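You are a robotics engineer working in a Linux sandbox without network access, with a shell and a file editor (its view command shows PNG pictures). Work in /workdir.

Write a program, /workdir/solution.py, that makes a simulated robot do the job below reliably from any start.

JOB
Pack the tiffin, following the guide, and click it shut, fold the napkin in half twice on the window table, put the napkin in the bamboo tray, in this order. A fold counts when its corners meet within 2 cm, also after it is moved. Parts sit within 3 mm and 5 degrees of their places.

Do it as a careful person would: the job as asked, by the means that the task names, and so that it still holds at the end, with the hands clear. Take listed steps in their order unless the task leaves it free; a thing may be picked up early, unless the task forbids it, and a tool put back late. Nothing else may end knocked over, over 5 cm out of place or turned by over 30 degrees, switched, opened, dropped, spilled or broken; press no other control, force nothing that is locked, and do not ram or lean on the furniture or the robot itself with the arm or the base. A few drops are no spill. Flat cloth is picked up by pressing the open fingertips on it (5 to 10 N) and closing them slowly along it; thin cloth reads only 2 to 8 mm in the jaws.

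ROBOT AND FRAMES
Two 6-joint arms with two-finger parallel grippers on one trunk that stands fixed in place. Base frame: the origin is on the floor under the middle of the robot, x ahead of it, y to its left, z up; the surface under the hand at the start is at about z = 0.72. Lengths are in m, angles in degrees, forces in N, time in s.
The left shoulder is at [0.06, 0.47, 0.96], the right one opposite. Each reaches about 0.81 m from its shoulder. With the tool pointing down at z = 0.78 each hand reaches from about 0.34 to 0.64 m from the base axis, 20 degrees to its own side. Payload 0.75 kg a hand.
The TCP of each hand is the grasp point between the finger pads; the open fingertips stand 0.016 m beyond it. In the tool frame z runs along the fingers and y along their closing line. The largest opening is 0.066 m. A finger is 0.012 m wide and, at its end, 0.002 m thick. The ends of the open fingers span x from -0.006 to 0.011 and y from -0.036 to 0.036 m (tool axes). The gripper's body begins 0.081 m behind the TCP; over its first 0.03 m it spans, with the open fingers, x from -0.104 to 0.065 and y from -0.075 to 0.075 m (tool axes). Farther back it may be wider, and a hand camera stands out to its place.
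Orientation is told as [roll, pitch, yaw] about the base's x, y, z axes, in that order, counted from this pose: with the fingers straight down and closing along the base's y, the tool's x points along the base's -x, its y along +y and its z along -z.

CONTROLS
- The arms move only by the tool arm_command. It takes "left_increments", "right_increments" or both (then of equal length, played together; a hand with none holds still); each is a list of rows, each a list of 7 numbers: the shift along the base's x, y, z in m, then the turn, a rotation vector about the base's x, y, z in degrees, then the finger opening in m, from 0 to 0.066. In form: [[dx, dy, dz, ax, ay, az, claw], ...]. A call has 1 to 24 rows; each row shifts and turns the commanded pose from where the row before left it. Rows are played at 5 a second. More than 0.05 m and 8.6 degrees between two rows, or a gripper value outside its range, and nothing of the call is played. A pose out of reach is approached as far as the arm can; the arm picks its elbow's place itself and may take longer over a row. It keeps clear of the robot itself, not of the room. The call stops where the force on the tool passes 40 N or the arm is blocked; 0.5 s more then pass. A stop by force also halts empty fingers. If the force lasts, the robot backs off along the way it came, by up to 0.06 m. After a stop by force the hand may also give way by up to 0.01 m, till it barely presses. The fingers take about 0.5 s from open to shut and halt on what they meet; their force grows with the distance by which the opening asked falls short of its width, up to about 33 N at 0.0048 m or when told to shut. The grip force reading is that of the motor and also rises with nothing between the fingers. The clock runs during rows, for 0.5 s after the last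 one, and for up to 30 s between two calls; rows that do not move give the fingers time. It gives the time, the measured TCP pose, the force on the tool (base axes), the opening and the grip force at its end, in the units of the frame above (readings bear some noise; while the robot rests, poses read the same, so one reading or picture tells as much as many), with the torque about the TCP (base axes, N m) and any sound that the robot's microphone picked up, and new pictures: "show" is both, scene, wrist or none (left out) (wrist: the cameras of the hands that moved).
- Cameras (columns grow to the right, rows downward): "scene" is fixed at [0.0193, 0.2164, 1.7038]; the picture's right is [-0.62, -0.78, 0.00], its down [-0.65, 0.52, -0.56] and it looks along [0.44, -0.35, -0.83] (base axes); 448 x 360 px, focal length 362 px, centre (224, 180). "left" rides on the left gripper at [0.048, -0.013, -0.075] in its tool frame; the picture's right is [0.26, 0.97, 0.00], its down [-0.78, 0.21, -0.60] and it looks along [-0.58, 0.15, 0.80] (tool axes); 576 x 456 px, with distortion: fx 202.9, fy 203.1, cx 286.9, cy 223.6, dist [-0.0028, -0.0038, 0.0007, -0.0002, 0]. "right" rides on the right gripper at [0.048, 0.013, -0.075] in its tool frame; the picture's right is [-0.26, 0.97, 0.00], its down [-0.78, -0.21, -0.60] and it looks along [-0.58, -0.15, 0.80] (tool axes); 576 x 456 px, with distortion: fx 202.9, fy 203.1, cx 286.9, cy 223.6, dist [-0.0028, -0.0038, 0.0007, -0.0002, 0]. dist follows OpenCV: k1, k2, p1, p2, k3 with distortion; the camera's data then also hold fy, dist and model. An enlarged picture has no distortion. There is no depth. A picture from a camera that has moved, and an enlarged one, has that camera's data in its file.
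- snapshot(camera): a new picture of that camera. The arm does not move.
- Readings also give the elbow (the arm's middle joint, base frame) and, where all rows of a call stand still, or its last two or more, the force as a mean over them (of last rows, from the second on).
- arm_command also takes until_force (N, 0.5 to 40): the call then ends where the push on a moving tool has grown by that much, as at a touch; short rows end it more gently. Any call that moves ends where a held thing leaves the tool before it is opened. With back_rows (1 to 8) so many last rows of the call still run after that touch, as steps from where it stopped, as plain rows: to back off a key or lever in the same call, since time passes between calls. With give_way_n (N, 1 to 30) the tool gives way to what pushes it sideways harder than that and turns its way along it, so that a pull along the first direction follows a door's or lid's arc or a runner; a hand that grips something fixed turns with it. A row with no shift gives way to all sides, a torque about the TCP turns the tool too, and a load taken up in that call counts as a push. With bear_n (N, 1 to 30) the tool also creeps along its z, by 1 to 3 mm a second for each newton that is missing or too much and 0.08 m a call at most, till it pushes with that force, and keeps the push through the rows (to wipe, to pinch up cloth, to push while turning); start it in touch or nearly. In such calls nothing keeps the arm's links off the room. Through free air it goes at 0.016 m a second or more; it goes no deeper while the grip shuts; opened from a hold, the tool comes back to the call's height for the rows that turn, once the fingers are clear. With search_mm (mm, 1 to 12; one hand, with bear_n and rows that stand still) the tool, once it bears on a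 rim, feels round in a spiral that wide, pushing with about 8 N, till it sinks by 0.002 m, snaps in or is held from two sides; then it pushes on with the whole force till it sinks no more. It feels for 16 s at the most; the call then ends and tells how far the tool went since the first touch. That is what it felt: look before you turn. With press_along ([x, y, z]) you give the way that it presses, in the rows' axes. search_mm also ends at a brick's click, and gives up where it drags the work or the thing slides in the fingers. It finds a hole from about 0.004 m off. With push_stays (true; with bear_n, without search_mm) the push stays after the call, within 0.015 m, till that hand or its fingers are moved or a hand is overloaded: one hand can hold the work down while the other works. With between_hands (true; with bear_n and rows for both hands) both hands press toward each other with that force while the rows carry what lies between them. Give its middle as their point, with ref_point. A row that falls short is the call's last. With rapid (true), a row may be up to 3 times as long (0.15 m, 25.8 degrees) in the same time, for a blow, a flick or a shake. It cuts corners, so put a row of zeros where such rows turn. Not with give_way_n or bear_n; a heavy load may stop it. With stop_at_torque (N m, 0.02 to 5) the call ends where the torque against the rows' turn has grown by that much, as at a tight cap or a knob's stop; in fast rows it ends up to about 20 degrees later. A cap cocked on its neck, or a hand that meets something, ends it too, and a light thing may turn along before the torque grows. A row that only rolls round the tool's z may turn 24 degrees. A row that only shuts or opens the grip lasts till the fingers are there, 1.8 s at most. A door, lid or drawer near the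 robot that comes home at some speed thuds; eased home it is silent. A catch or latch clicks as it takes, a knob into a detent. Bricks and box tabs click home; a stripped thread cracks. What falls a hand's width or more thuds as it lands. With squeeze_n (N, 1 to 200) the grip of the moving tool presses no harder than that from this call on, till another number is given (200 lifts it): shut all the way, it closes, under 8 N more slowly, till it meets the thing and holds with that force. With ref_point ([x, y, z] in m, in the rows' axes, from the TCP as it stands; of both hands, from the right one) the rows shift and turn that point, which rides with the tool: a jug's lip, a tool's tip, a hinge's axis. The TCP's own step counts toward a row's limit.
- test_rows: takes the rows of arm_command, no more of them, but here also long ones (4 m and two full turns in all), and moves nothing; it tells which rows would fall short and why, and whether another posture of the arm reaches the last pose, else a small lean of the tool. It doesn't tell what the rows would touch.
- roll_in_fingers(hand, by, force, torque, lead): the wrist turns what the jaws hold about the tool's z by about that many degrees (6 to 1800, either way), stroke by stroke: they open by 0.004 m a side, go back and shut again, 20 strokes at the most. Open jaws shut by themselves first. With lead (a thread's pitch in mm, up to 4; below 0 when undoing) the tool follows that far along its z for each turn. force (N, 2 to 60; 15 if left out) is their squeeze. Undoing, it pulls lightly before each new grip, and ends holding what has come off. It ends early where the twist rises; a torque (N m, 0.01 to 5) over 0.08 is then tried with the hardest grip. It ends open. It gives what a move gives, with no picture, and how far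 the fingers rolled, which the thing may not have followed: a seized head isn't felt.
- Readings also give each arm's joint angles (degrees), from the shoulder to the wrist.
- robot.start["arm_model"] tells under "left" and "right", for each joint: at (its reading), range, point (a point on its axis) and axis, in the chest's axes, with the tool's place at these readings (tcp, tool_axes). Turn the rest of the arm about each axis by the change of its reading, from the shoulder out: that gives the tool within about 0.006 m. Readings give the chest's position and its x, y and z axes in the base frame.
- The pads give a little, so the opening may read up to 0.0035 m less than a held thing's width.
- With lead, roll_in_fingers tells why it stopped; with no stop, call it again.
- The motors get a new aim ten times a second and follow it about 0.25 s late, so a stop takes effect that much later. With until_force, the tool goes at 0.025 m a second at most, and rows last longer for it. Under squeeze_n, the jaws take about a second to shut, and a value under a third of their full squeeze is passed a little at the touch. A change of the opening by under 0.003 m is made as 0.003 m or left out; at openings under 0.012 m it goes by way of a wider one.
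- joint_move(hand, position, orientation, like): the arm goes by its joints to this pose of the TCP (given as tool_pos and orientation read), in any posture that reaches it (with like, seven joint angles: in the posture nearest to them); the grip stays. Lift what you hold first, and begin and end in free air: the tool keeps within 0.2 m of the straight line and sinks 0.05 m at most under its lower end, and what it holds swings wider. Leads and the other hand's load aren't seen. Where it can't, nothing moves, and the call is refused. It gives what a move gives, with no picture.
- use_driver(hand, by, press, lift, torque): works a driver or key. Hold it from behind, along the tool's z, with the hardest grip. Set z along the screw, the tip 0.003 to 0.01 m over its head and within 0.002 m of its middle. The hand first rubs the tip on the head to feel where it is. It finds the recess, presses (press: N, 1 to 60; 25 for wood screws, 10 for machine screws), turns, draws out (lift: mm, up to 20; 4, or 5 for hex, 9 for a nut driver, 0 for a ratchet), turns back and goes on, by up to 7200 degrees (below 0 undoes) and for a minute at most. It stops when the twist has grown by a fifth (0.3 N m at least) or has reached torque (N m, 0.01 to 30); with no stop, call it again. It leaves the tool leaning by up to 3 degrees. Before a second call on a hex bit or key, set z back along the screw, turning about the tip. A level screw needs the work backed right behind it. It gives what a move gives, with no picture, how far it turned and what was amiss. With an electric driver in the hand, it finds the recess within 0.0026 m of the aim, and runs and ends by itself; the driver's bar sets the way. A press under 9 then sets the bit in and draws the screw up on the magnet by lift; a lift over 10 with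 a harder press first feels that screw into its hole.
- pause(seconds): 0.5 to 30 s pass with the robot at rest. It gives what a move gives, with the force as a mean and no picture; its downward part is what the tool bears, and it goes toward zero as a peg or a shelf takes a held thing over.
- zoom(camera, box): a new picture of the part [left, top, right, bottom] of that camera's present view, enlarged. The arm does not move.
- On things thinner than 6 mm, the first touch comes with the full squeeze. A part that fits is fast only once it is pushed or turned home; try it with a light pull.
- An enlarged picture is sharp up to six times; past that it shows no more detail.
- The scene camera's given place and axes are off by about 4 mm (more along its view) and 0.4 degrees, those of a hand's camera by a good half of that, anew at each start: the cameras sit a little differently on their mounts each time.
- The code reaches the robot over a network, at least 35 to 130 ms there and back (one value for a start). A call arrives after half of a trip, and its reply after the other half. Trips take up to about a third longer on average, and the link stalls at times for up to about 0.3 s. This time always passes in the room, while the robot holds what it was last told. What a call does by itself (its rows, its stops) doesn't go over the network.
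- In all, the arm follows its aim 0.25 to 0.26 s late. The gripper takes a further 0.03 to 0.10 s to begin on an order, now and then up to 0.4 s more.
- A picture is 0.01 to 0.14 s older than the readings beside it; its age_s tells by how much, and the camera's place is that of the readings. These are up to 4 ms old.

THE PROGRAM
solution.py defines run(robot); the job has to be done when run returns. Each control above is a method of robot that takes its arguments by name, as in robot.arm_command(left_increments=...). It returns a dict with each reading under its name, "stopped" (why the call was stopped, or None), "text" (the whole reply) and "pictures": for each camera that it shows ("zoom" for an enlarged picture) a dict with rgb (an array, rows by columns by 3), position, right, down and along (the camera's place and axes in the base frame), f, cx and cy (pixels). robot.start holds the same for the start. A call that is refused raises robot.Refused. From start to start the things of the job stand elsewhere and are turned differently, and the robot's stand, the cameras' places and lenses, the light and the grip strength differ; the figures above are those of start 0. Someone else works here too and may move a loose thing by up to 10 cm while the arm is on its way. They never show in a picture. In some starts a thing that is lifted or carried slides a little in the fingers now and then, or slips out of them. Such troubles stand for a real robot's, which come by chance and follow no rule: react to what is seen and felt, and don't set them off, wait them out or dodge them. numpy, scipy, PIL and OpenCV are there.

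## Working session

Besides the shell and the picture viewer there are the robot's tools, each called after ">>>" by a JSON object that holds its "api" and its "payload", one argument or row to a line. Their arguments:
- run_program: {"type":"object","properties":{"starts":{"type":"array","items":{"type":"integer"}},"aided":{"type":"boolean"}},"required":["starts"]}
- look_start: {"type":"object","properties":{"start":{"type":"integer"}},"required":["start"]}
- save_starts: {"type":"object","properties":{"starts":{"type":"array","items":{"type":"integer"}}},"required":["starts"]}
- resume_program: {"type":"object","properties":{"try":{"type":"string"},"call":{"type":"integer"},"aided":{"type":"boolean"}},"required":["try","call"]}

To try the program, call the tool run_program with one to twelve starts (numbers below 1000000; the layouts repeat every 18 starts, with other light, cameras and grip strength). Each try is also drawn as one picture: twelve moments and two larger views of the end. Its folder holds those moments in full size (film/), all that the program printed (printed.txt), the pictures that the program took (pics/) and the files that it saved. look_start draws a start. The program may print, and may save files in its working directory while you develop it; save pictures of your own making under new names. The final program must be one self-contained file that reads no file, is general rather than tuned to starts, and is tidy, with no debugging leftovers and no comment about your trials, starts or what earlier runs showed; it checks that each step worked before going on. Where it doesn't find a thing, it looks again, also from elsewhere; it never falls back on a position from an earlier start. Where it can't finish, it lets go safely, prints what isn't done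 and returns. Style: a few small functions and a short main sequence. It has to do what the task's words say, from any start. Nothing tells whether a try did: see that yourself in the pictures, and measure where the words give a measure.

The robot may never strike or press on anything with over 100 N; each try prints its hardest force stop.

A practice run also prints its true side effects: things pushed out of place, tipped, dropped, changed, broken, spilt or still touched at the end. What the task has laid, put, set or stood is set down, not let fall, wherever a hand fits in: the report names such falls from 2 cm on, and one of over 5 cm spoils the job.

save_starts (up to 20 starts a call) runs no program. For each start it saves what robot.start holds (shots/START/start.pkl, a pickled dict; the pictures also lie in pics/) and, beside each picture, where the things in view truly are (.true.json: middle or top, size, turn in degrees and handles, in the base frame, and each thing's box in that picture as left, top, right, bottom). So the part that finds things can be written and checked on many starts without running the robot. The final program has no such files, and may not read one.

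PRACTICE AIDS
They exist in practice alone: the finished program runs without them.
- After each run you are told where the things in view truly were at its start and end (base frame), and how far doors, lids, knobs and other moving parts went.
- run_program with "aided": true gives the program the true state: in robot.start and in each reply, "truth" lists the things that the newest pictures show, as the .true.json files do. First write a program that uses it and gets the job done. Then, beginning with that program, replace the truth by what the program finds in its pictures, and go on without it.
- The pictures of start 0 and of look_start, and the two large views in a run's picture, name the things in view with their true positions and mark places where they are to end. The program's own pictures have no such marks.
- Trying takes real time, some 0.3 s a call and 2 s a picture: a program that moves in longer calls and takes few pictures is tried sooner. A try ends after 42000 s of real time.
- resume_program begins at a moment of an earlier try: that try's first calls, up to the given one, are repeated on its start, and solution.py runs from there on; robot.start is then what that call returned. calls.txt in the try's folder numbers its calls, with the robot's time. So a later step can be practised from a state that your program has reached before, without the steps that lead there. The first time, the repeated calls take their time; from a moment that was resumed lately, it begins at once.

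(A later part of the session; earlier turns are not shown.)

```bash
cd /workdir && cat src/60_tiffin.py
```

```text
# ---------------------------------------------------------------- handling

# wall: how far from its middle a thing is pinched; level: the fingertips' height over its origin;
# widths: what the jaws read on it; squeeze: the force to hold it with; lean: the best lean of the hand;
# play: how far it may sit from where it was taken, in tool axes (three shifts and three turns).
Grip = namedtuple("Grip", "wall level openings widths squeeze lean play")
TIN_GRIP = Grip(0.055, -0.024, (0.024, 0.014), (0.001, 0.008), 200, 0, (0.01, 0.01, 0.002, 0.02, 0.02, 0.02))
GRIPS = {
    "red tin": TIN_GRIP, "green tin": TIN_GRIP,
    "lid": Grip(0, 0.009, (0.045,), (0.014, 0.030), 200, 0, (0.01, 0.001, 0.002, 0.01, 0.03, 0.01)),
    "roti": Grip(0, -0.001, (0.038, 0.030), (0.014, 0.027), 8, 0, (0.01, 0.001, 0.0003, 0.002, 0.005, 0.01)),
    "laddoo": Grip(0, -0.002, (0.054, 0.043), (0.028, 0.040), 8, 0.26, (0.01, 0.0005, 0.002, 0.01, 0.01, 0.01)),
}


def hand_points(opening):
    """Points on the fingers, the gripper's body and the cameras in tool axes, and the room that each needs."""
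    fingers = [(0.004 + x * (0.006 + 0.3 * up), side * (opening / 2 + y * (0.002 + 0.3 * up)), 0.016 - up)
               for up in np.arange(0, 0.08, 0.006) for x in (-1, 0, 1) for y in (0, 1) for side in (-1, 1)]
    body = [(x, y, z) for x in np.linspace(-0.104, 0.065, 9) for y in np.linspace(-0.075, 0.075, 7) for z in (-0.081, -0.11)]
    body += [(x, y, z) for x, z in ((0.065, -0.07), (0.035, -0.06), (-0.16, -0.13)) for y in (-0.02, 0.01, 0.04)]
    return np.array(fingers + body), np.r_[np.zeros(len(fingers)), np.full(len(body), 0.005)]


def room(bench, thing, pose, opening):
    """The least gap between the hand at a pose and all but this thing."""
    points, needs = hand_points(opening)
    points = pose[0] + points @ pose[1].T
    gaps = [other.distance(points) for other in bench.things if other is not thing and gap(other.pos, pose[0]) < 0.3]
    local, own = [(p - at(bench.board, TABLE_Z)) @ turn(bench.board[2] * UP) for p in (points, thing.pos)]
    foot = max(0.195, own[0] + 0.03)                                  # the guide leans back behind the board
    gaps += [0.87 * (foot + 0.55 * local[:, 2] - local[:, 0]), local[:, 2]]
    return (np.min(gaps, 0) - needs).min()


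def away(rot):
    """The way by which a hand comes and goes: along its fingers, but steeper if they lean far."""
    return unit(UP - rot[2, 1] * rot[:, 1] - rot[:, 2])


def feasible(bench, thing, pose, opening):
    """Whether the hand can come to a pose, touching nothing but with the very fingertips."""
    way = [(pose[0] + back * away(pose[1]), pose[1]) for back in (0, 0.02, 0.05, 0.09)]
    return (all(room(bench, thing, step, opening) > least for step, least in zip(way, (-0.004, 0, 0, 0)))
            and all(bench.arm.posture(*step, 0.02) is not None for step in way))


def inner_pose(food, point, yaw, tin):
    """The hand's orientation at a point in a tin: it leans clear of the wall."""
    outward, share = bearing(point - tin.pos), min(1.0, gap(point, tin.pos) / 0.022)
    if food.kind == "roti":
        return hand_pose(wrap(yaw, np.pi), 0.07 * share, outward)
    return hand_pose(outward, GRIPS[food.kind].lean * share, outward)


def plan_grasp(bench, thing, goal=None):
    """The best pose and opening to take a thing, or None; with a goal, such that it can be set down level there."""
    arm, grip, plans = bench.arm, GRIPS[thing.kind], []
    for tin in bench.things:
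        if tin.kind.endswith("tin") and thing in bench.contents(tin):
            return *tip_pose(thing.pos + grip.level * UP, inner_pose(thing, thing.pos, thing.yaw, tin)), grip.openings[-1]
    yaws = thing.yaw + np.arange(0, 2 * np.pi, np.pi if thing.kind == "roti" else np.pi / 10)
    leans = np.arange(0, 0.25 if goal is not None and thing.kind == "roti" else 0.95, 0.1)
    for yaw, wall, lean in product(yaws, {grip.wall, -grip.wall}, leans):
        tip = thing.pos + wall * heading(yaw + np.pi / 2) + grip.level * UP
        for side in (0,) if not lean else np.arange(4) * np.pi / 2 if thing.small and lean < 0.45 else (0, np.pi):
            pose, tilt = tip_pose(tip, hand_pose(yaw, lean, yaw + side)), gap(lean * heading(side), (grip.lean, 0))
            twist = abs(wrap(yaw - bearing(tip - arm.shoulder))) + 0.5 * abs(wrap(yaw - bearing(-arm.rot[:, 0])))
            plans += [(min(room(bench, thing, pose, opening), 0.006) + 0.15 * opening - 0.012 * tilt - 0.0006 * twist, pose, opening)
                      for opening in grip.openings]
    for _, (pos, rot), opening in sorted(plans, key=lambda plan: -plan[0]):
        arrives = goal is None or thing.small or arm.posture(pos + goal - thing.pos + 0.03 * UP, rot, 0.06) is not None
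        if arrives and feasible(bench, thing, (pos, rot), opening):
            return pos, rot, opening
    return None


def travel(bench, pos, rot):
    """Go up, across above everything, and down to a pose."""
    arm, height = bench.arm, max(thing.pos[2] + thing.shape.top for thing in bench.things) + 0.055
    if gap(arm.pos, pos) > 0.04 or np.linalg.norm(turn_between(arm.rot, rot)) > 0.3:
        if arm.tip[2] < height - 0.015:
            arm.move(*arm.reaching(at(arm.tip, height), arm.rot))
        arm.move(*arm.reaching(at(pos + rot @ TIP, max(height, (pos + rot @ TIP)[2])), rot))
    arm.move(pos, rot, within=0.002)


def look_down(bench, point, height, turned=0.0):
    """A view from the hand's camera, set right above a point."""
    arm, yaw = bench.arm, bearing(point - bench.arm.shoulder) + turned
    spot = arm.shoulder + limited(at(point + 0.005 * heading(yaw) - arm.shoulder, 0), 0.62)
    arm.opening = OPEN
    travel(bench, *arm.reaching(at(spot, height), hand_pose(yaw)))
    return look(arm)


def recover(bench, thing):
    """Look for a thing from above: round where it was, and then all over the board."""
    height = max(other.pos[2] + other.shape.top for other in bench.things) + 0.1
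    views = [look_down(bench, thing.pos, height, turned) for turned in (0, 1.2)]
    sighting = bench.seek(thing, views, 0.2)
    if not sighting:
        sighting = bench.seek(thing, views + survey_board(bench.arm, bench.board), 0.5)
    if not sighting:
        raise Trouble(f"the {thing.kind} is not to be found")
    bench.update(thing, sighting)


def inspect(bench, tin, *foods):
    """Look straight down on a tin, and see where it and these things in it are."""
    view = look_down(bench, tin.pos, tin.pos[2] + 0.055)
    for thing in (tin, *foods):
        if not bench.confirm(thing, view):
            recover(bench, thing)
    DEBUG("inspect", (tin, *foods))


class Hold:
    """A thing in the fingers, and where it sits in them."""

    def __init__(self, arm, thing):
        self.arm, self.thing, self.grip = arm, thing, GRIPS[thing.kind]
        self.pos, self.rot = (thing.pos - arm.pos) @ arm.rot, arm.rot.T @ thing.rot
        self.pos[1], self.upright = np.sign(self.pos[1]) * self.grip.wall, arm.rot

    def firm(self):
        return self.grip.widths[0] < self.arm.width < self.grip.widths[1]

    def check(self):
        if not self.firm():
            raise Mishap(f"the {self.thing.kind} is not in the fingers")

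    def measure(self):
        """Look where it sits now; give the view, with the thing blotted out."""
        self.check()
        view = look(self.arm)
        seen = Thing(self.thing.kind, view.from_tool(self.pos))
        seen.rot = view.tool @ self.rot
        if seen.fit([view], np.array(self.grip.play), view.tool).support > 0.2:
            self.pos = (seen.pos - view.tcp) @ view.tool
        DEBUG("held", self, seen)
        view.hide(np.vstack([seen.points(), seen.points() - (not seen.small) * seen.shape.height * UP]), 4)
        return view

    def pose(self, goal, rot):
        """The hand's pose, turned so, that brings the thing's foot to where it stands at goal."""
        return goal - rot @ self.pos + limited(self.thing.shape.height * at(rot @ self.rot @ UP, 0), 0.003), rot


def take(bench, thing, pos, rot, opening):
    """Go to a thing, see that it is still there, and lift it; tell whether it was."""
    arm, grip = bench.arm, GRIPS[thing.kind]
    arm.opening = opening
    for rise in (0.05, 0.0):
        planned, yaw = thing.pos, thing.yaw
        travel(bench, pos + (rise + thing.shape.top - grip.level + 0.012) * away(rot), rot)
        if not bench.confirm(thing, look(arm)):
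            recover(bench, thing)
            return False
        spin = (thing.kind == "roti") * wrap(thing.yaw - yaw, np.pi)
        if gap(thing.pos, planned) > 0.008 or abs(spin) > 0.15:
            return False
        pos, rot = thing.pos + turn(spin * UP) @ (pos - planned), turn(spin * UP) @ rot
    arm.move(pos + 0.012 * away(rot), rot, step=0.012, within=0.0015)
    arm.move(pos, rot, step=0.006, within=0.0012)
    arm.grip(0.0, squeeze_n=grip.squeeze)
    bench.hold = Hold(arm, thing)
    DEBUG("gripped", bench.hold, pos)
    arm.move(pos + 0.04 * away(rot), rot, step=0.012)
    bench.hold.check()
    return True


def set_down(bench, goal, rot, clear, opening, drop=-0.002, shake=0.0):
    """Lower the held thing from so far above its goal, shake it into its seat, open the fingers and draw them out."""
    arm, hold = bench.arm, bench.hold
    pos, rot = hold.pose(goal, rot)
    arm.move(pos + clear * UP, rot, step=0.012, within=0.001)
    arm.move(pos + max(drop, 0.003) * UP, rot, step=0.005, within=0.0008)
    if drop < 0.003:
        arm.move(pos + drop * UP, rot, step=0.003)
    if shake:
        arm.follow([(pos + drop * UP + shift, rot) for shift in [*ring(shake, 0, 10), shake * heading(0), 0, 0]])
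    hold.check()
    DEBUG("down", hold, pos)
    bench.hold, hold.thing.pos, hold.thing.rot = None, goal, turn(bearing(rot @ hold.rot[:, 0]) * UP)
    arm.grip(opening, 3)
    DEBUG("open", hold, pos)
    arm.follow([(pos + drop * UP + rise * away(rot), rot) for rise in (0.003, 0.006, 0.01, 0.015, 0.022, 0.032, 0.045, 0.06)])


def free_spots(bench, thing):
    """Places on the board in easy reach: first the near ones with room all round."""
    xs, ys = (np.linspace(-half, half, int(half / 0.01)) for half in BOARD_HALF - thing.shape.radius - 0.03)
    grid = on_board(bench.board, np.array([(x, y, BOARD_Z) for x in xs for y in ys]))
    spots = np.array([spot for spot in grid if 0.33 < gap(spot, bench.arm.shoulder) < (0.61 if thing.small else 0.53)])
    others = [other for other in bench.things if other is not thing and other not in bench.contents(thing)]
    roomy = np.minimum(np.min([other.distance(spots) for other in others], 0), thing.shape.radius + 0.07)
    return spots[np.argsort(0.05 * np.linalg.norm(spots - thing.pos, axis=1) - roomy)], others


def put_aside(bench):
    """Set the held thing down on a free part of the board, so that it stands level."""
    hold, shoulder = bench.hold, bench.arm.shoulder
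    for spot in free_spots(bench, hold.thing)[0]:
        goal = spot + hold.thing.shape.height * UP
        rot = turn(hold.thing.small * wrap(bearing(goal - shoulder) - bearing(hold.thing.pos - shoulder)) * UP) @ hold.upright
        rot = hand_pose(bearing(goal - shoulder)) if hold.thing.kind == "laddoo" else rot
        if feasible(bench, hold.thing, hold.pose(goal, rot), hold.grip.openings[0]):
            travel(bench, *hold.pose(goal + 0.03 * UP, rot))
            return set_down(bench, goal, rot, 0.012, hold.grip.openings[0])
    raise Trouble(f"there is no room to put down the {hold.thing.kind}")


def drag_stack(bench, tin, thing):
    """Pinch the top tin's rim and draw the stack away from a thing."""
    arm, (spots, others) = bench.arm, free_spots(bench, tin)
    for spot in spots:
        way = at(tin.pos, BOARD_Z) + np.linspace(0.1, 1, 10)[:, None] * at(spot - tin.pos, 0)
        if gap(spot, tin.pos) < 0.14 and gap(spot, thing.pos) > gap(tin.pos, thing.pos) + 0.03 and min(other.distance(way).min() for other in others) > TIN_RADIUS:
            break
    else:
        raise Trouble("there is no room to move the tiffin to")
    shift, arm.opening = at(spot - tin.pos, 0), 0.024
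    pos, rot = tip_pose(tin.pos + 0.055 * unit(shift) - 0.012 * UP, hand_pose(wrap(bearing(shift) + np.pi / 2, np.pi)))
    travel(bench, pos + 0.025 * UP, rot)
    arm.move(pos, rot, step=0.008, within=0.002)
    arm.grip(0.0, squeeze_n=200)
    arm.move(pos + shift, rot, step=0.005)
    arm.grip(0.024, 2)
    arm.move(arm.pos + 0.05 * UP, step=0.01)
    bench.update(tin, Thing(tin.kind, tin.pos + shift))
    inspect(bench, tin)


def fetch(bench, thing, goal, stack):
    """Get a thing into the fingers; where it is hard to get at, look again, and move it or the stack."""
    sure = False
    for _ in range(8):
        if bench.hold:
            return bench.hold
        if plan := plan_grasp(bench, thing, goal):
            take(bench, thing, *plan)
        elif not sure:
            recover(bench, thing)
        elif plan := plan_grasp(bench, thing):
            if take(bench, thing, *plan):
                put_aside(bench)
        elif stack.kind != "yellow tin" and gap(stack.pos, thing.pos) < 0.25:
            drag_stack(bench, stack, thing)
        else:
            break
        sure = not plan
    raise Mishap(f"the {thing.kind} cannot be taken")


def regain(bench):
    """After a mishap: go up, and if the held thing has got away, look for it."""
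    arm, hold = bench.arm, bench.hold
    arm.grip(arm.opening, 2)
    below = arm.pos + arm.rot @ hold.pos if hold else None
    arm.move(*arm.reaching(arm.tip - 0.04 * arm.rot[:, 2], arm.rot))
    if hold and not hold.firm():
        bench.hold, thing = None, hold.thing
        thing.pos = at(below, BOARD_Z + thing.shape.height)
        recover(bench, thing)


def persist(step, bench, thing, *place):
    """Repeat a step till it is seen to have worked."""
    for _ in range(6):
        try:
            if step(bench, thing, *place):
                return
        except Mishap as mishap:
            print(f"{thing.kind}: {mishap}; trying again")
            regain(bench)
    raise Trouble(f"the {thing.kind} is not in its place")


# ---------------------------------------------------------------- the tiffin

# Per piece: its place in the tin, in the board's axes, and how high over its middle the fingertips have to stay.
ROTI_SLOTS = [(0, 0.024, -0.005), (0, -0.024, -0.005), (0, 0, 0.01)]
LADDOO_SLOTS = [(0.0195 * x, 0.0195 * y, 0.001) for x, y in ((1, -1), (-1, 1), (1, 1), (-1, -1))]


def seat(tier, base):
    """Where a tin or the lid sits on the tin below it."""
    return base.pos + (tier.shape.height - NESTING) * UP


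def press_home(bench, tier):
    """Press on the middle of a tin's floor, or on the lid's knob; tell whether it is heard to catch."""
    arm, outward = bench.arm, unit(at(tier.pos - bench.arm.shoulder, 0))
    level = tier.pos[2] + (tier.shape.top if tier.kind == "lid" else FLOOR - tier.shape.height)
    down = -UP - 0.25 * outward                 # the soft arm would slide outward under a push straight down
    arm.opening = 0.008
    pos, rot = arm.reaching(at(tier.pos, level), hand_pose(bearing(outward)))
    travel(bench, pos + 0.006 * UP, rot)
    for force in (8, 16, 23, 30):
        reply = play({arm: [[0] * 6 + [arm.opening]] * 7}, bear_n=force, press_along=list(unit(down)))
        DEBUG("press", force, pos)
        if "heard: snap" in reply["text"]:
            break
    for _ in range(6):
        if arm.pos[2] < pos[2] + 0.02:
            play({arm: [[*(-0.008 * down), 0, 0, 0, arm.opening]] * 4})
    return "heard: snap" in reply["text"]


def stack(bench, tier, base):
    """Set a tin or the lid on the top tin and press it home."""
    hold = fetch(bench, tier, seat(tier, base), base)
    rot = hand_pose(bearing(base.pos - bench.arm.shoulder))
    aside = rot @ ([0.02, -0.14, 0.06] if hold.pos[1] >= 0 else [0, 0.12, 0.06])     # from here the base is in sight
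    travel(bench, *bench.arm.reaching(hold.pose(seat(tier, base) - aside, rot)[0] + rot @ TIP, rot))
    if not bench.confirm(base, hold.measure()):
        put_aside(bench)
        recover(bench, base)
        return False
    bench.arm.move(*hold.pose(seat(tier, base) + 0.035 * UP, hold.upright))
    hold.measure()
    set_down(bench, seat(tier, base), hold.upright, 0.012, hold.grip.openings[-1], shake=0.003)
    inspect(bench, tier)
    if gap(tier.pos, base.pos) > 0.006 or not press_home(bench, tier):
        return False
    bench.things = [thing for thing in bench.things if thing is tier or gap(thing.pos, tier.pos) > 0.05]
    return True


def pack(bench, food, tin, slot):
    """Lay a roti or a laddoo at its place in a tin."""
    offset, yaw = turn(bench.board[2] * UP) @ at(slot, food.shape.height + FLOOR - tin.shape.height), bench.board[2]
    hold = fetch(bench, food, tin.pos + offset, tin)
    rot, planned = inner_pose(food, tin.pos + offset, yaw, tin), tin.pos
    travel(bench, *hold.pose(tin.pos + 0.055 * UP, rot))
    if not bench.confirm(tin, hold.measure()):
        put_aside(bench)
        recover(bench, tin)
    if not bench.hold or gap(tin.pos, planned) > 0.008:
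        return False
    drop = np.clip(slot[2] + TIP[2] - hold.pos[2], 0, 0.015)
    set_down(bench, tin.pos + offset, rot, food.shape.height + food.shape.top, hold.grip.openings[-1], drop)
    inspect(bench, tin, food)
    food.tries += 1
    return gap(food.pos, tin.pos + offset) < (0.003 if food.tries < 3 and any(slot[:2]) else 0.012)


def next_food(bench, kind, tin):
    """The nearest loose piece that is easy to take."""
    loose = sorted(set(bench.all(kind)) - set(bench.contents(tin)), key=lambda food: gap(food.pos, bench.arm.shoulder))
    return next((food for food in loose if plan_grasp(bench, food, tin.pos)), loose[0])


def pack_tiffin(bench):
    """Follow the guide: the red tin, three rotis, the green tin, four laddoos, the lid."""
    (yellow,), (red,), (green,), (lid,) = map(bench.all, ("yellow tin", "red tin", "green tin", "lid"))
    inspect(bench, yellow)
    for tin, base, kind, slots in ((red, yellow, "roti", ROTI_SLOTS), (green, red, "laddoo", LADDOO_SLOTS)):
        persist(stack, bench, tin, base)
        for slot in slots:
            persist(pack, bench, next_food(bench, kind, tin), tin, slot)
    persist(stack, bench, lid, green)
```

```bash
cd /workdir && for f in t_common.py t_naph.py t16.py t20.py t_tif.py t22.py off.py; do echo "### $f"; cat $f; done
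```

```text
### t_common.py

import pickle, os
np.set_printoptions(suppress=True,precision=3,linewidth=200)
NAME={'laddoo sweet':'laddoo','roti roll':'roti','red tiffin tin':'red tin','green tiffin tin':'green tin','yellow rice tin':'yellow tin','tiffin lid':'lid','bamboo tray':'tray'}
D=np.radians
class Dev:
    def __init__(s,robot,state=None):
        s.robot=robot; s.T=[]; s.log=[]
        if hasattr(robot,'arm_command'):
            inner=robot.arm_command
            def logged(**o):
                r=inner(**o); odd=[l for l in r['text'].split('\n') if l.strip() and not l.startswith(('left_','right_','chest','t:','heard: snap','left joints allow','right joints allow','stops so far'))]
                if odd: print('  !! t=%.1f'%r['t'],[l[:110] for l in odd])
                return r
            robot.arm_command=logged
        if state:
            st=pickle.load(open(state,'rb')); now=robot.start; robot.start=dict(now,arm_model=st['model']); s.T=st['T']; s.board=st['board']
        s.R,s.L=Arm(robot,'right'),Arm(robot,'left'); s.note(robot.start)
        if state: s.R.offsets,s.R.mount=st['R']; s.L.offsets,s.L.mount=st['L']; s.R.opening=st.get('opening',OPEN)
    def note(s,r):
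        new=r.get('truth',[]); s.T=[o for o in s.T if o['name'] not in [n['name'] for n in new]]+new
    def look(s,arm=None,tag=''):
        arm=arm or s.R; r=s.robot.snapshot(camera=arm.side); s.note(r); s.log.append(dict(tag=tag,side=arm.side,q=arm.q.copy(),width=arm.width,pic=r['pictures'][arm.side],truth=r.get('truth'))); return View(r['pictures'][arm.side],arm)
    def scene(s,P=None,half=0.1):
        if P is None: r=s.robot.snapshot(camera='scene')
        else:
            s.sv=v=View(s.robot.snapshot(camera='scene')['pictures']['scene']) if not hasattr(s,'sv') else s.sv; u=v.project(np.array(P)); h=half*v.f/np.linalg.norm(v.pos-P)
            r=s.robot.zoom(camera='scene',box=[max(0,u[0]-h*1.25),max(0,u[1]-h),min(448,u[0]+h*1.25),min(360,u[1]+h)])
        s.note(r); return r
    def true(s,name): return [o for o in s.T if name in (NAME.get(o['name']),o['name']) and o['name']!='tray']
    def show(s,name): print('   truth',name,[(o['centre'],o.get('yaw'),o.get('tilt')) for o in s.true(name)])
    def thing(s,o):
        tb=s.true('blue board')[0]; k=NAME[o['name']]
        p=on_board(s.board,(at(o['centre'],0)-at(tb['centre'],0))@turn(D(tb['yaw']+90)*UP)); p[2]=o['foot_top_z'][0]+SHAPES[k].height
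        return Thing(k,p,D(o['yaw']+90))
    def calib(s):
        R=s.R; b=find_board(View(s.robot.start['pictures']['scene'])); V=[]
        for dx,dy,z,yaw,lean,w in [(0.02,0.17,0.98,0,-15,.066),(0.02,-0.12,0.98,0,-15,.04),(-0.03,-0.12,0.92,-70,0,.066),(-0.03,-0.02,0.92,-100,0,.04),(-0.05,0.05,0.92,80,0,.066),(0.02,0.2,0.9,20,0,.04)]:
            R.opening=w; R.move(at(b[:2]+[dx,dy],z),hand_pose(D(yaw),D(lean),D(yaw))); V.append(s.look(tag='survey'))
        s.board,n,e=calibrate(V,b); s.V=V; print('calib',n,round(e,2))
    def st(s,tag='',arm=None):
        A=arm or s.R; r=A.reply; print(tag,'pos',(A.pos*1e3).round(1),'tilt',np.degrees(A.rot[:2,2]).round(1),'F',A.force,'w',A.width,'gf',r[A.side+'_grip_force'],r['stopped'],[l for l in r['text'].split('\n') if not l.startswith(('left','right','chest','t:'))])
    def save(s):
        pickle.dump(dict(model=s.robot.start['arm_model'],T=s.T,board=s.board if hasattr(s,'board') else None,R=(s.R.offsets,s.R.mount),L=(s.L.offsets,s.L.mount),log=s.log,opening=s.R.opening),open('state.pkl','wb'))
def corners(d):
    return np.array(d.true('napkin')[0]['own_corners'])
def nap(d,tag=''):
    if not d.true('napkin'): return
    o=d.true('napkin')[0]; print('   nap',tag,(np.array(o['own_corners'])*1e3).round().astype(int).tolist(),o['top_z'],o['lies_open'])
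def calibL(d):
    L,R=d.L,d.R; V=list(d.V)
    for x,y,z,yaw in [(0.36,0.0,0.9,-90),(0.36,0.04,0.92,40)]:
        R.move(*R.reaching(np.array([x,y,z]),hand_pose(D(yaw)))); V.append(d.look(R,tag='right'))
    R.move(np.array([.3,-.42,.95]),hand_pose(0))
    for x,y,z,yaw,lean,w in [(0.36,0.02,0.96,-90,0,.066),(0.45,0.06,0.9,-120,0,.04),(0.33,-0.06,0.92,-50,15,.066),(0.33,0.08,0.95,0,0,.04),(0.38,0.12,0.86,70,0,.066)]:
        L.opening=w; L.move(np.array([x,y,z]),hand_pose(D(yaw),D(lean),D(yaw))); V.append(d.look(L,tag='left'))
    d.board,n,e=calibrate(V,d.board); print('calibL',n,round(e,2))
def mine(d,p):
    tb=d.true('blue board')[0]; p=np.array(p,float)
    return on_board(d.board,(p-at(tb['centre'],0))@turn(D(tb['yaw']+90)*UP))

def P(x,y,z): return np.array([x,y,z],float)
X,Y=P(1,0,0),P(0,1,0)
def shot(d,tag,pic=True):
    if pic: d.scene(P(.38,-.05,.75),.25)
    nap(d,tag); print('     L',(d.L.tip*1e3).round(),d.L.width,'R',(d.R.tip*1e3).round(),d.R.width,d.L.reply['stopped'] or d.R.reply['stopped'] or '')
def hook(d):
    def look(arm):
        v=d.look(arm); nap(d); return v
    globals()['look']=look
DRY=bool(os.environ.get('DRY'))
### t_naph.py
def napkin_hooks(d):
    L,R=d.L,d.R; d.n=0; m=lambda v:(np.array(v)*1e3).round().astype(int).tolist(); d.stage=1
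    def pic(tag,p=P(.39,-.05,.76),h=.2):
        r=d.scene(p,h); cv2.imwrite('z_%02d_%s.png'%(d.n,tag),r['pictures']['zoom']['rgb'][...,::-1]); d.n+=1
    def dbg(tag,*a):
        if DRY or tag in('survey','slid'): return
        if tag=='aim':
            c=np.array([mine(d,k) for k in corners(d)]); e=unit(c[0]+c[3]-c[1]-c[2]); print('   aim',[m((p-c.mean(0))@e) for p in a],m((a[0]-c.mean(0))@np.cross(UP,e)),end=' '); return
        if tag=='closed': print('up %.1f'%(a[0]*1e3),end=' '); return
        if tag=='pressed':
            d.closed=[]
            for A in a[0]: d.look(A,tag)
            return
        if tag=='shut':
            for A in a[0]: d.look(A,tag)
            c=np.array([mine(d,k) for k in corners(d)]); o=[]
            for A in a[0]:
                y=unit(at(A.rot[:,1],0)); k=np.argsort(np.linalg.norm(c-A.tip,axis=1))[:2 if d.stage==1 else 4]; o.append(m((c[np.sort(k)]-A.tip)@y))
            print(d.stage,'shut',o,end=' '); return
        if tag=='lifted':
            print('w',[A.width for A in a[0]],end=' ')
            for A in a[0]: d.look(A,tag)
            return
        pic(tag,at((L if d.stage==2 else R).tip,.75) if d.stage>1 else P(.39,0,.75),.16)
        c=corners(d); B=np.array([heading(a[0]),heading(a[0]+np.pi/2),UP]); k=[2] if tag=='hang' else [0,1]
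        if tag=='down': return
        if d.stage==1: print(tag,m((B@(c[1]-c[2]))[k]),m((B@(c[0]-c[3]))[k]),end=' ')
        else: print(tag,'R-L,out-in,twist',m((np.array([[-.5,.5,.5,-.5],[-.5,-.5,.5,.5],[.5,-.5,.5,-.5]])@c@B.T)[:,k]),end=' ')
        if tag=='left': print('MAX %d'%round(1e3*max(np.linalg.norm(p-q) for p in c for q in c if d.stage>1 or np.linalg.norm(p-q)<.1)),'t=%.0f'%max(R.reply['t'],L.reply['t'])); d.stage+=1
    globals().update(DEBUG=dbg,nap=lambda *a:None)
    if DRY:
        y=float(os.environ.get('YAW',0)); d.boxes=[(P(.4,.07,.72),P(.26,.26,0),y)]+[(P(.40,.035,.72),P(.13,.26,0),.15)]+[(P(.35,-.025,.72),P(.13,.13,0),0.)]
        class Fake:
            def __init__(s,*a): pass
            def box(s): return d.boxes.pop(0)
            def edge(s,p,i): return p
        globals().update(Cloth=Fake,edge_middle=lambda c,g,i:g)
def park(A): A.move(*A.reaching(P(.33,np.sign(A.shoulder[1])*.3,.95),hand_pose(np.sign(A.shoulder[1])*.5)))
def napkin_steps(d,steps):
    L,R=d.L,d.R; edge=d.board[0]-.22; napkin_hooks(d); d.stage=steps[0]; tray=mine(d,d.true('bamboo tray')[0]['centre'])
    if 1 in steps:
        box=survey(L,P(edge+.2,.1,TABLE_Z))
        for _ in range(3):
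            if gap(box[0]+.1*heading(box[2]-np.pi/2),R.shoulder)<.6 and box[0][0]>.33: break
            mid=P(max(.39,edge+.16),.06,TABLE_Z); slide_napkin(L,box[0],mid-box[0]); box=survey(L,mid)
        first_fold(L,R,box,P(.34,.025,TABLE_Z)); park(R)
    if 2 in steps:
        box=survey(L,P(.4,.03,TABLE_Z)); second_fold(L,box,P(.43,.12,TABLE_Z))
    if 3 in steps:
        box=survey(R,P(.35,-.02,TABLE_Z)); put_napkin(R,box,tray)
### t16.py
def run(robot):
    d=Dev(robot); L,R=d.L,d.R; hook(d); c=d.true('napkin')[0]['centre']
    globals().update(DEPTH=.024,WIDE=.062 if c[1]<.1 else .054); print('WIDE',WIDE)
    try:
        L.move(P(.3,.3,.95)); d.calib(); calibL(d); napkin_steps(d,(1,2))
    except Trouble as e: print('TROUBLE',e)
    finally: d.save()
### t20.py
def hold(A,w,n,**o): return play({A:[[0]*6+[x] for x in w]},bear_n=n,press_along=[0,0,-1],**o)
def touch(d,p,yaw,w,n):
    R=d.R; R.opening=w; pos,rot=R.reaching(p,hand_pose(yaw),yaw); creep=0.004*unit(at(pos-R.shoulder,0)); R.move(pos+.07*UP,rot)
    for h in(.035,.014): settle({R:(pos-creep+h*UP,rot)},h/6)
    play({R:[[*-creep/9,0,0,0,w]]*9},bear_n=n,press_along=[0,0,-1]); play({R:[levelling(R)]+[[0]*6+[w]]*2},bear_n=n,press_along=[0,0,-1]); return pos,rot
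def frame(d):
    d.scene(P(.4,.03,.74),.2); c=np.array([mine(d,k) for k in corners(d)]); e=unit(c[0]+c[3]-c[1]-c[2]); return at(c.mean(0),.7215),e,np.cross(UP,e)
def gather(d,p,yaw,stages,up):
    R=d.R
    for k,(w,w2) in enumerate(stages):
        if k: R.move(p0+.008*UP,rot,within=.003); R.grip(w); hold(R,[w]*6,9)
        else: pos,rot=touch(d,p,yaw,w,9); p0=R.pos
        hold(R,np.linspace(w,w2,9)[1:].tolist()+[w2],9); R.opening=w2
    R.move(p0+up*UP,rot,within=.0012); z=R.pos[2]-p0[2]; R.grip(0,2); print('z %.1f'%(z*1e3),end=' '); DEBUG('shut',[R]); return rot
def run(robot):
    k=int(open('/workdir/k.txt').read()); open('/workdir/k.txt','w').write(str(k+1))
    d=Dev(robot,'/workdir/data/s42_7.pkl'); L,R=d.L,d.R; napkin_hooks(d); d.stage=2; d.closed=[]
    R.move(*R.reaching(P(.4,0,.85),hand_pose(0))); tray=mine(d,d.true('bamboo tray')[0]['centre'])
    stages,up,loop,K=(([(.056,.022)],.006,.025,'across'),([(.066,.03)]*2,.01,.045,'edge'),([(.066,.024)],.008,.03,'deep'))[k%3]; print(stages,up,K)
    o,e,inn=frame(d); yaw=bearing(e)-np.pi/2; rot=gather(d,o+.06*inn-.002*e,yaw,stages,up)
    end=P(.365,-.05,TABLE_Z); drape({R:(np.zeros(3),rot)},yaw-np.pi/2,end,-np.pi/2,.15,.133-loop,loop)
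    R.opening=OPEN; R.move(*R.reaching(end+.14*UP,hand_pose(0))); C=Cloth([d.look(R,'hover')],end+.03*Y); mid,sides,ang=C.box(); inw=heading(ang+np.pi/2); crease=C.edge(mid-inw*sides[1]/2,inw); print((sides*1e3).round(),round(np.degrees(ang)),end=' ')
    w,off,yaw={'across':(.044,.022,ang+np.pi/2),'edge':(.036,.01,ang),'deep':(.062,.024,ang)}[K]
    rot=gather(d,crease+off*inw,yaw,[(w,.02)],.004); p=R.tip; goal=at(tray,TRAY_FLOOR)-(.055-off)*Y; rim=at(tray,.749)+.095*Y
    sweep({R:[R.reaching(t,rot) for t in(p+.02*UP,at(rim+.02*Y,.775),at(rim-.02*Y,.77),goal+.03*UP,goal+.012*UP)]},.01); DEBUG('down',-np.pi/2)
    hold(R,[0]*6+np.linspace(.01,w,6).tolist(),5); R.opening=w; R.move(R.pos+.1*UP); DEBUG('left',-np.pi/2)
    d.save()
### t_tif.py
mm=lambda v,k=0:(np.array(v)*1e3).round(k).astype(float if k else int).tolist()
def nearest(d,t): return min(d.true(t.kind),key=lambda o:np.linalg.norm(d.thing(o).pos-t.pos))
def report(d,kinds=('red tin','roti','green tin','laddoo','lid')):
    y=np.array(d.true('yellow tin')[0]['centre']); Rm=turn(D(d.true('blue board')[0]['yaw']+90)*UP); out=[]
    for k in kinds:
        for o in d.true(k):
            e=(np.array(o['centre'])-y)@Rm
            if np.hypot(*e[:2])<.05: out.append('%s%s'%(k[:2],mm(e[:2] if k in('roti','laddoo') else e))+('y%d'%np.degrees(wrap(D(o['yaw']+90)-d.board[2],np.pi)) if k=='roti' else '')+('t%d'%o['tilt'] if o['tilt'] else ''))
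    return ('Y%s '%mm(y[:2])+' '.join(out)).replace(', ',',')
def tif_hooks(d,verbose=False):
    R=d.R; p=lambda *a:print(*[str(k).replace(', ',',') for k in a],end=' ')
    def dbg(tag,*a):
        if DRY: return
        if tag=='gripped': p(a[0].thing.kind,'y%d l%d'%(np.degrees(bearing(-R.rot[:,0])),np.degrees(np.arccos(-R.rot[2,2]))),'t=%.0f'%R.reply['t'])
        if tag=='held': h=a[0]; p('held',mm(h.pos-TIP),'%.1f'%a[1].support,'t%d'%nearest(d,a[1])['tilt'])
        if tag=='confirm' and (a[1].support<.55 or gap(a[0].pos,a[1].pos)>.006): p('<%s %.2f moved %d>'%(a[0].kind,a[1].support,1e3*gap(a[0].pos,a[1].pos)))
        if tag=='down': p('dn',mm(R.pos-a[1]))
        if verbose and tag in('down','open') and a[0].thing.kind=='laddoo': d.look(); p(tag,report(d,['laddoo']),'|')
        if tag=='press' and 'heard' in R.reply['text']: p('snap',a[0])
        if tag=='inspect':
            t=a[0]; print('seen',*[mm(((k.pos-t[0].pos)@turn(d.board[2]*UP))[:2]) for k in t[1:]],report(d,[t[-1].kind]))
    globals().update(DEBUG=dbg,nap=lambda *a:None); hook(d)
def stock(d):
    if DRY:
        tb=d.true('blue board')[0]; d.board=np.r_[tb['centre'][:2],D(tb['yaw']+90)]; Thing.fit=lambda s,*a,**k:s; Hold.firm=lambda s:True; Bench.confirm=lambda *a:True
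        B=Bench(d.R,d.board); B.things=[d.thing(o) for o in d.T if o['name'] in NAME]; inner=press_home; globals()['press_home']=lambda *a:inner(*a) or True
        for t in B.things: t.pos[2]=max(t.pos[2],TABLE_Z+t.shape.height)
        inner2=take
        def tk(B,t,p,r,w): print('[%s %d w%d y%d l%d]'%(t.kind[:2],1e3*room(B,t,(p,r),w),w*1e3,np.degrees(bearing(-r[:,0])),np.degrees(np.arccos(min(1,-r[2,2])))),end=' '); return inner2(B,t,p,r,w)
        globals()['take']=tk
        if os.environ.get('MOVE'): B.all('yellow tin')[0].pos[:2]+=eval(os.environ['MOVE'])
        return B
    B,d.V=take_stock(d.R); d.board=B.board
    for e in d.log: e['tag']='survey'
    print('stock err',mm(max(gap(t.pos,d.thing(nearest(d,t)).pos) for t in B.things))); return B
### t22.py
def run(robot):
    d=Dev(robot); tif_hooks(d,True)
    try:
        d.L.move(P(.3,.3,.95)); B=stock(d); pack_tiffin(B); d.R.move(P(.3,-.45,.98),hand_pose(0))
        if not DRY: d.scene(P(.52,-.46,.8),.12); print('END',report(d))
    except Trouble as e: print('TROUBLE',e)
    finally: d.save()
### off.py
import pickle, numpy as np, cv2
exec(open('lib.py').read()); exec(open('t_common.py').read())
from mont import mont
class FakeRobot:
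    def __init__(s,start): s.start=start
def load(f,start=0):
    st=pickle.load(open(f,'rb')); s0=pickle.load(open(f'shots/{start%18}/start.pkl','rb')); s0['arm_model']=st['model']
    d=Dev(FakeRobot(s0),f); d.views=[]
    for e in st['log']:
        A=d.R if e['side']=='right' else d.L; A.q=e['q']; A.width=e['width']; v=View(e['pic'],A); v.tag=e['tag']; v.truth=e['truth']; d.views.append(v)
    return d
def draw(v,pts,col=(0,255,0),im=None,r=2):
    im=np.uint8(np.clip(v.rgb,0,255)).copy() if im is None else im
    for p in v.project(np.array(pts,float).reshape(-1,3)):
        if abs(p).max()<2000: cv2.circle(im,tuple(np.int32(p*16)),r*16,col,1,cv2.LINE_AA,4)
    return im
def ortho(v,c,half,z=0.721,cell=0.0005,pts=()):
    P=Plan(c[:2],half,cell); im,seen=P.lay(v,v.rgb,z); im=np.uint8(np.clip(im,0,255)).copy()
    for p in pts:
        u=(np.array(p[:2])-P.xy[0,0])/cell; cv2.drawMarker(im,(int(round(u[1])),int(round(u[0]))),(0,255,0),cv2.MARKER_CROSS,9,1)
    return im[::-1,::-1].copy()
def showcloth(v,c,half=.16,pts=()):
    C=Cloth([v],c,half); im=ortho(v,c,half,z=.722,cell=.001)[::-1,::-1].copy()
    im[~C.mask]//=2
    for p in C.rim: u=np.int32(np.round((p-C.plan.xy[0,0])/.001)); im[u[0],u[1]]=(0,255,255)
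    for p in pts:
        if p is not None: u=(p[:2]-C.plan.xy[0,0])/.001; cv2.circle(im,(int(round(u[1])),int(round(u[0]))),3,(0,0,255),-1)
    return im[::-1,::-1].copy()
```

```bash
cd /workdir && ls runs | tail -30 | tr '\n' ' '; ls runs/033_* -d; awk '/^def run/,0' $(ls -d runs/033_* | head -1)/solution.py | head -40; cat dry.py; for r in 048 049 050; do cat runs/${r}_*/printed.txt | cut -c1-420; done
```

```text
048_start7 049_start7 050_start7 051_start7 052_start7 053_start7 054_start0 054_start21 054_start22 054_start24 054_start25 054_start26 054_start29 054_start34 055_start16 055_start2 055_start3 055_start5 056_start15 056_start16 056_start2 056_start9 057_start20 057_start21 057_start33 057_start9 058_start20 058_start21 058_start33 058_start9 runs/033_start10
runs/033_start14
runs/033_start3
runs/033_start5
def run(robot):
    d=Dev(robot); L,R=d.L,d.R; hook(d); globals()['DEBUG']=lambda t:None; globals()['nap']=lambda *a:None
    real=print; globals()['print']=lambda *a: None if str(a[0]).strip() in('spots','corners','calib','calibL') else real(*a)
    L.move(P(.3,.2,.95)); d.calib(); R.move(P(.3,-.45,.95),hand_pose(0)); calibL(d); edge=d.board[0]-.22
    if DRY: box=(P(.4,.07,.72),P(.26,.26,0),0.1); globals()['edge_middle']=lambda a,g,i:g; d.look=lambda *a,**k:0; d.scene=d.look
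    else: box=survey(L,R,edge)
    if gap(box[0]+.115*heading(box[2]-np.pi/2),R.shoulder)>.58:
        slide_napkin(L,box[0],P(max(.39,edge+.17),.07,TABLE_Z)-box[0]); box=survey(L,R,edge)
    def pose(arm, tip, angle): return arm.reaching(tip, angle + np.pi / 2, angle + np.pi / 2 if tip[2] < TABLE_Z + 0.04 else None)
    (middle, sides, first), signs = box, {L: 1, R: -1}; across = heading(first + np.pi / 2); opening=.04
    guesses = {arm: middle + sign * sides[1] / 2 * across for arm, sign in signs.items()}
    L.opening = R.opening = opening
    for height in (0.2, 0.1): settle({arm: pose(arm, guesses[arm] + height * UP, first) for arm in signs}, height / 8)
    spots = {arm: edge_middle(arm, guesses[arm], -sign * across) - sign * .014 * across for arm, sign in signs.items()}
    c=corners(d); o=np.argsort(-c[:,1]); d.pairs=[sorted(p,key=lambda k:c[k,0]) for p in (o[:2],o[2:])]
    for height in (0.035, 0.014): settle({arm: pose(arm, spots[arm] + height * UP, first) for arm in signs}, height / 8)
    squeeze(signs, heading(first), 0.0, 9); settle({arm: (arm.pos + 0.02 * UP, arm.rot) for arm in signs}, 0.006)
    span=gap(L.tip,R.tip)-.003; H=.11
    sweep({a:[pose(a,a.tip+.14*UP,first)] for a in signs})
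    now=[(H+.015,H-.005),(.03,.022),(0,.014)]; slack=[(H-.01,H-.005),(.06,H-.028),(.03,.05),(0,.016)]
    for name,end,ang,lean,pl in [('now',P(.36,.03,.72),180,0,now),('slack',P(.36,.03,.72),180,0,slack),
          ('trail',P(.44,.03,.72),180,.35,now[:1]+[(.03,.028),(0,.022)]),('trailslack',P(.44,.03,.72),180,.35,slack[:3]+[(0,.022)]),('now',P(.36,.03,.72),180,0,now),
          ('Tnow',P(.39,.075,.72),105,None,now),('Tslack',P(.39,.075,.72),105,None,slack),('Tnow',P(.39,.075,.72),105,None,now),('Tslack',P(.39,.075,.72),105,None,slack)]:
        ahead=heading(D(ang)); last=wrap(D(ang),np.pi)
        def poses(back,h):
            t={a:end-back*ahead+s*span/2*heading(last+np.pi/2)+h*UP for a,s in signs.items()}
            return {a:pose(a,t[a],last) if lean is None else a.reaching(t[a],np.pi/2,0.0,lean) for a in signs}
        def go(pl,step=.012):
            w=[poses(*p) for p in pl]; sweep({a:[x[a] for x in w] for a in signs},step)
        sweep({a:[(a.pos+(H+.035+TABLE_Z-a.tip[2])*UP*1.0,a.rot)] for a in signs})
        go([(pl[0][0]+.02,H+.035)],.025); e0=errs(d,ahead,1); go(pl); print(name,'hang',e0,'laid',errs(d,ahead,1))
        d.scene(P(.4,.02,.76),.22)
    let_go(signs,ahead,lambda a,t:pose(a,t,last)); print('released',errs(d,ahead,1),d.true('napkin')[0]['top_z'])
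    survey(L,R,edge); d.save(); print('T',R.reply['t'],(corners(d)*1e3).round().tolist())
DRY=bool(os.environ.get('DRY'))
"""kinematic dry run: python3 dry.py start [state.pkl]  (runs solution.py against a perfect arm, blank pictures)"""
import sys,pickle,copy,numpy as np,runpy,os,json
from scipy.spatial.transform import Rotation as Rot
G=runpy.run_path('solution.py'); Arm=G['Arm']
class Robot:
    Refused=Exception
    def __init__(s,start,state=None):
        s.start=pickle.load(open(f'/workdir/shots/{start%18}/start.pkl','rb')); s.t=0; s.calls=0
        s.start['truth']=json.load(open(f'/workdir/shots/{start%18}/pics/000_scene.true.json'))['things']
        if state:
            st=pickle.load(open(state,'rb')); s.start['arm_model']=st['model']; s.start.pop('truth')
        s.A={k:Arm(s,k) for k in('left','right')}
        if state:
            for e in st['log']: s.A[e['side']].q=e['q']
        s.cmd={k:a.forward(a.q)[:2] for k,a in s.A.items()}; s.w={k:.066 for k in s.A}; s.start.update(s.reply())
    def reply(s):
        r=dict(stopped=None,text='',t=s.t,pictures=dict(s.start['pictures']))
        for k,a in s.A.items():
            p,R,_=a.forward(a.q); q=np.zeros(7); q[a.JOINTS]=np.degrees(a.q)
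            r.update({k+'_tool_pos':p,k+'_orientation':Rot.from_matrix(R@G['DOWN_POSE']).as_euler('xyz',degrees=True),k+'_joint angles':q,k+'_width':max(s.w[k],.002),k+'_ft_force':[0,0,0],k+'_ft_torque':[0,0,0],k+'_grip_force':0})
        return r
    def arm_command(s,**o):
        s.calls+=1; n=0
        for k,a in s.A.items():
            rows=o.get(k+'_increments',[]); assert len(rows)<=24; n=max(n,len(rows))
            for row in rows:
                assert np.linalg.norm(row[:3])<=.05 and np.linalg.norm(row[3:6])<=8.6 and 0<=row[6]<=.066,row
                p,R=s.cmd[k]; s.cmd[k]=(p+row[:3],Rot.from_rotvec(row[3:6],degrees=True).as_matrix()@R); s.w[k]=row[6]
                q=a.inverse(*s.cmd[k],a.q)
                if q is not None: a.q=a.q+np.sign(q-a.q)*np.maximum(np.abs(q-a.q)-a.FRICTION,0)
        s.t+=n*.2+.6; return s.reply()
    def snapshot(s,camera): return s.reply()
    def zoom(s,camera,box): return s.reply()
r=Robot(int(sys.argv[1]),sys.argv[2] if len(sys.argv)>2 else None); os.makedirs('/tmp/dry',exist_ok=True); os.chdir('/tmp/dry')
G['run'](r); print('dry ok',r.t,r.calls)
[(0.056, 0.022)] 0.006 across
z 6.4 2 shut  [[119, -107, -103, 103]] w [0.0022] hang [[-16, 10, 6, 0]] left [[-22, 7, 24, -10], [0, -2, 6, -5]] MAX 46 t=170
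[133. 154.] 2 z -0.2 3 shut  [[-62, -59, -67, -61]] left [[-23, 5, 23, -6], [8, 6, 13, -26]] MAX 48 t=206
[(0.066, 0.03), (0.066, 0.03)] 0.01 edge
z 10.6 2 shut  [[108, -91, -95, 97]] w [0.0022] hang [[-19, 4, 23, -7]] left [[-22, 7, 23, -8], [-2, -11, 12, 1]] MAX 47 t=177
[142. 152.] -2 z 4.4 3 shut  [[134, 104, 92, 114]] left [[-13, -2, 14, 2], [-7, -12, 11, 9]] MAX 34 t=210
[(0.066, 0.024)] 0.008 deep
z 6.4 2 shut  [[112, -114, -105, 103]] w [0.0026] hang [[-11, -6, 9, 9]] left [[-13, -1, 16, -1], [-6, -8, 10, 3]] MAX 33 t=170
[137. 147.] 11 z 0.2 3 shut  [[90, 84, 64, 74]] left [[-9, -3, 9, 4], [-3, -12, 8, 6]] MAX 23 t=206
```

```bash
cd /workdir && python3 - <<'E'
import json
for n in range(18):
    T={o['name']:o for o in json.load(open(f'shots/{n}/pics/000_scene.true.json'))['things']}
    g=lambda k:(tuple(round(x*1000) for x in T[k]['centre'][:2]),round(T[k].get('yaw',0))) if k in T else None
    print(n,'board',g('blue board'),'tray',g('bamboo tray'),'yel',g('yellow rice tin')[0],'nap',g('napkin'))
print(T['napkin'])
E
```

```text
0 board ((435, -490), -90) tray ((367, -292), -90) yel (530, -465) nap ((421, 65), 0)
1 board ((483, -437), -90) tray ((415, -239), -90) yel (578, -411) nap ((452, 172), 0)
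2 board ((479, -441), -91) tray ((417, -241), -91) yel (575, -418) nap ((445, 134), 0)
3 board ((435, -490), -90) tray ((367, -265), -88) yel (530, -465) nap ((433, 92), 0)
4 board ((433, -455), -90) tray ((364, -257), -90) yel (528, -429) nap ((361, 124), 0)
5 board ((435, -490), -90) tray ((367, -292), -90) yel (549, -444) nap ((371, 98), 0)
6 board ((435, -490), -90) tray ((367, -292), -90) yel (530, -465) nap ((429, 79), 0)
7 board ((430, -488), -90) tray ((363, -289), -90) yel (525, -463) nap ((403, 103), 0)
8 board ((435, -490), -90) tray ((314, -304), -88) yel (530, -465) nap ((398, 98), 0)
9 board ((486, -433), -90) tray ((419, -235), -90) yel (588, -419) nap ((445, 154), 0)
10 board ((440, -480), -88) tray ((367, -284), -88) yel (535, -452) nap ((437, 136), 0)
11 board ((429, -471), -93) tray ((373, -269), -93) yel (526, -451) nap ((433, 131), 0)
12 board ((435, -490), -90) tray ((367, -292), -90) yel (530, -465) nap ((392, 161), 0)
13 board ((435, -490), -90) tray ((367, -292), -90) yel (530, -465) nap ((478, 127), 0)
14 board ((485, -440), -90) tray ((417, -242), -90) yel (580, -415) nap ((516, 141), 0)
15 board ((485, -440), -90) tray ((410, -215), 88) yel (580, -415) nap ((506, 154), 0)
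16 board ((437, -470), -90) tray ((370, -272), -90) yel (526, -457) nap ((430, 123), 0)
17 board ((435, -490), -90) tray ((367, -292), -90) yel (530, -465) nap ((355, 82), 0)
{'name': 'napkin', 'centre': [0.355, 0.082, 0.72], 'corners': [[0.477, -0.052, 0.721], [0.488, 0.207, 0.722], [0.226, 0.223, 0.721], [0.214, -0.037, 0.721]], 'top_z': 0.722, 'own_corners': [[0.226, 0.223, 0.721], [0.214, -0.037, 0.721], [0.477, -0.052, 0.721], [0.488, 0.207, 0.722]], 'lies_open': 1.0, 'box': [130, 137, 200, 180]}
```

```bash
cd /workdir && cp src/70_napkin.py old/70_napkin_B2.py && cat > a.py <<'E'
from off import *
import off,glob
off.DEBUG=lambda *a:None
def recentre(self, box):
    middle, sides, angle = box; out=[]
    for axis, half in zip((heading(angle), heading(angle + np.pi/2)), sides / 2):
        facing, along = self.outward @ axis[:2], (self.rim - middle[:2]) @ axis[:2]
        out.append([(round(1e3*(np.median(along[sign * facing > 0.9]) - sign * half)),int((sign * facing > 0.9).sum())) if (sign * facing > 0.9).sum() > 25 else None for sign in (1, -1)])
    return out
ims=[]
for f in sorted(glob.glob('runs/046_*17/state.pkl')+glob.glob('runs/054_*/state.pkl')):
    n=int(f.split('start')[1].split('/')[0]); d=load(f,n)
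    for v in d.views:
        if v.tag not in('',): continue
        o=[o for o in v.truth if o['name']=='napkin']
        if not o or o[0]['lies_open']<.9: continue
        c=np.array([mine(d,p) for p in o[0]['own_corners']]); tip=at(v.from_tool(TIP),.721); ang=wrap(bearing(c[1]-c[0]+c[2]-c[3]),np.pi/2)
        if v.from_tool(TIP)[2]>.86: continue
        C=Cloth([v],tip,.19); print(f[5:17],v.arm.side[0],str(recentre(C,(c.mean(0),np.array([.26,.26]),ang))).replace(' ',''))
        if len(ims)<4: ims.append(showcloth(v,tip,.19,c))
cv2.imwrite('v/a.png',np.hstack(ims)[...,::-1])
E
python3 a.py
```

```text
046_start17/ l [[(8,64),(7,112)],[(3,262),None]]
054_start0/s l [[(0,60),(6,120)],[(2,246),None]]
054_start0/s r [[(-1,61),(4,74)],[None,(3,241)]]
054_start21/ l [[(1,77),(7,111)],[(-2,255),None]]
054_start21/ r [[(0,74),(4,84)],[None,(-1,255)]]
054_start22/ l [[(5,103),(10,125)],[(1,264),None]]
054_start22/ r [[(3,65),(7,87)],[None,(3,255)]]
054_start24/ l [[(0,80),(7,107)],[(3,251),None]]
054_start24/ r [[(-1,62),(7,98)],[None,(4,248)]]
054_start25/ l [[(-3,72),(3,104)],[(0,249),None]]
054_start25/ r [[(-3,74),(3,91)],[None,(1,246)]]
054_start26/ l [[(1,82),(5,121)],[(2,260),None]]
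054_start26/ r [[(0,71),(5,102)],[None,(1,254)]]
054_start29/ l [[(-5,98),(0,128)],[(2,247),None]]
054_start29/ r [[(-4,71),(-1,83)],[None,(3,257)]]
054_start34/ l [[(-4,79),(2,123)],[(2,254),None]]
054_start34/ r [[(-3,59),(2,106)],[None,(3,253)]]
```

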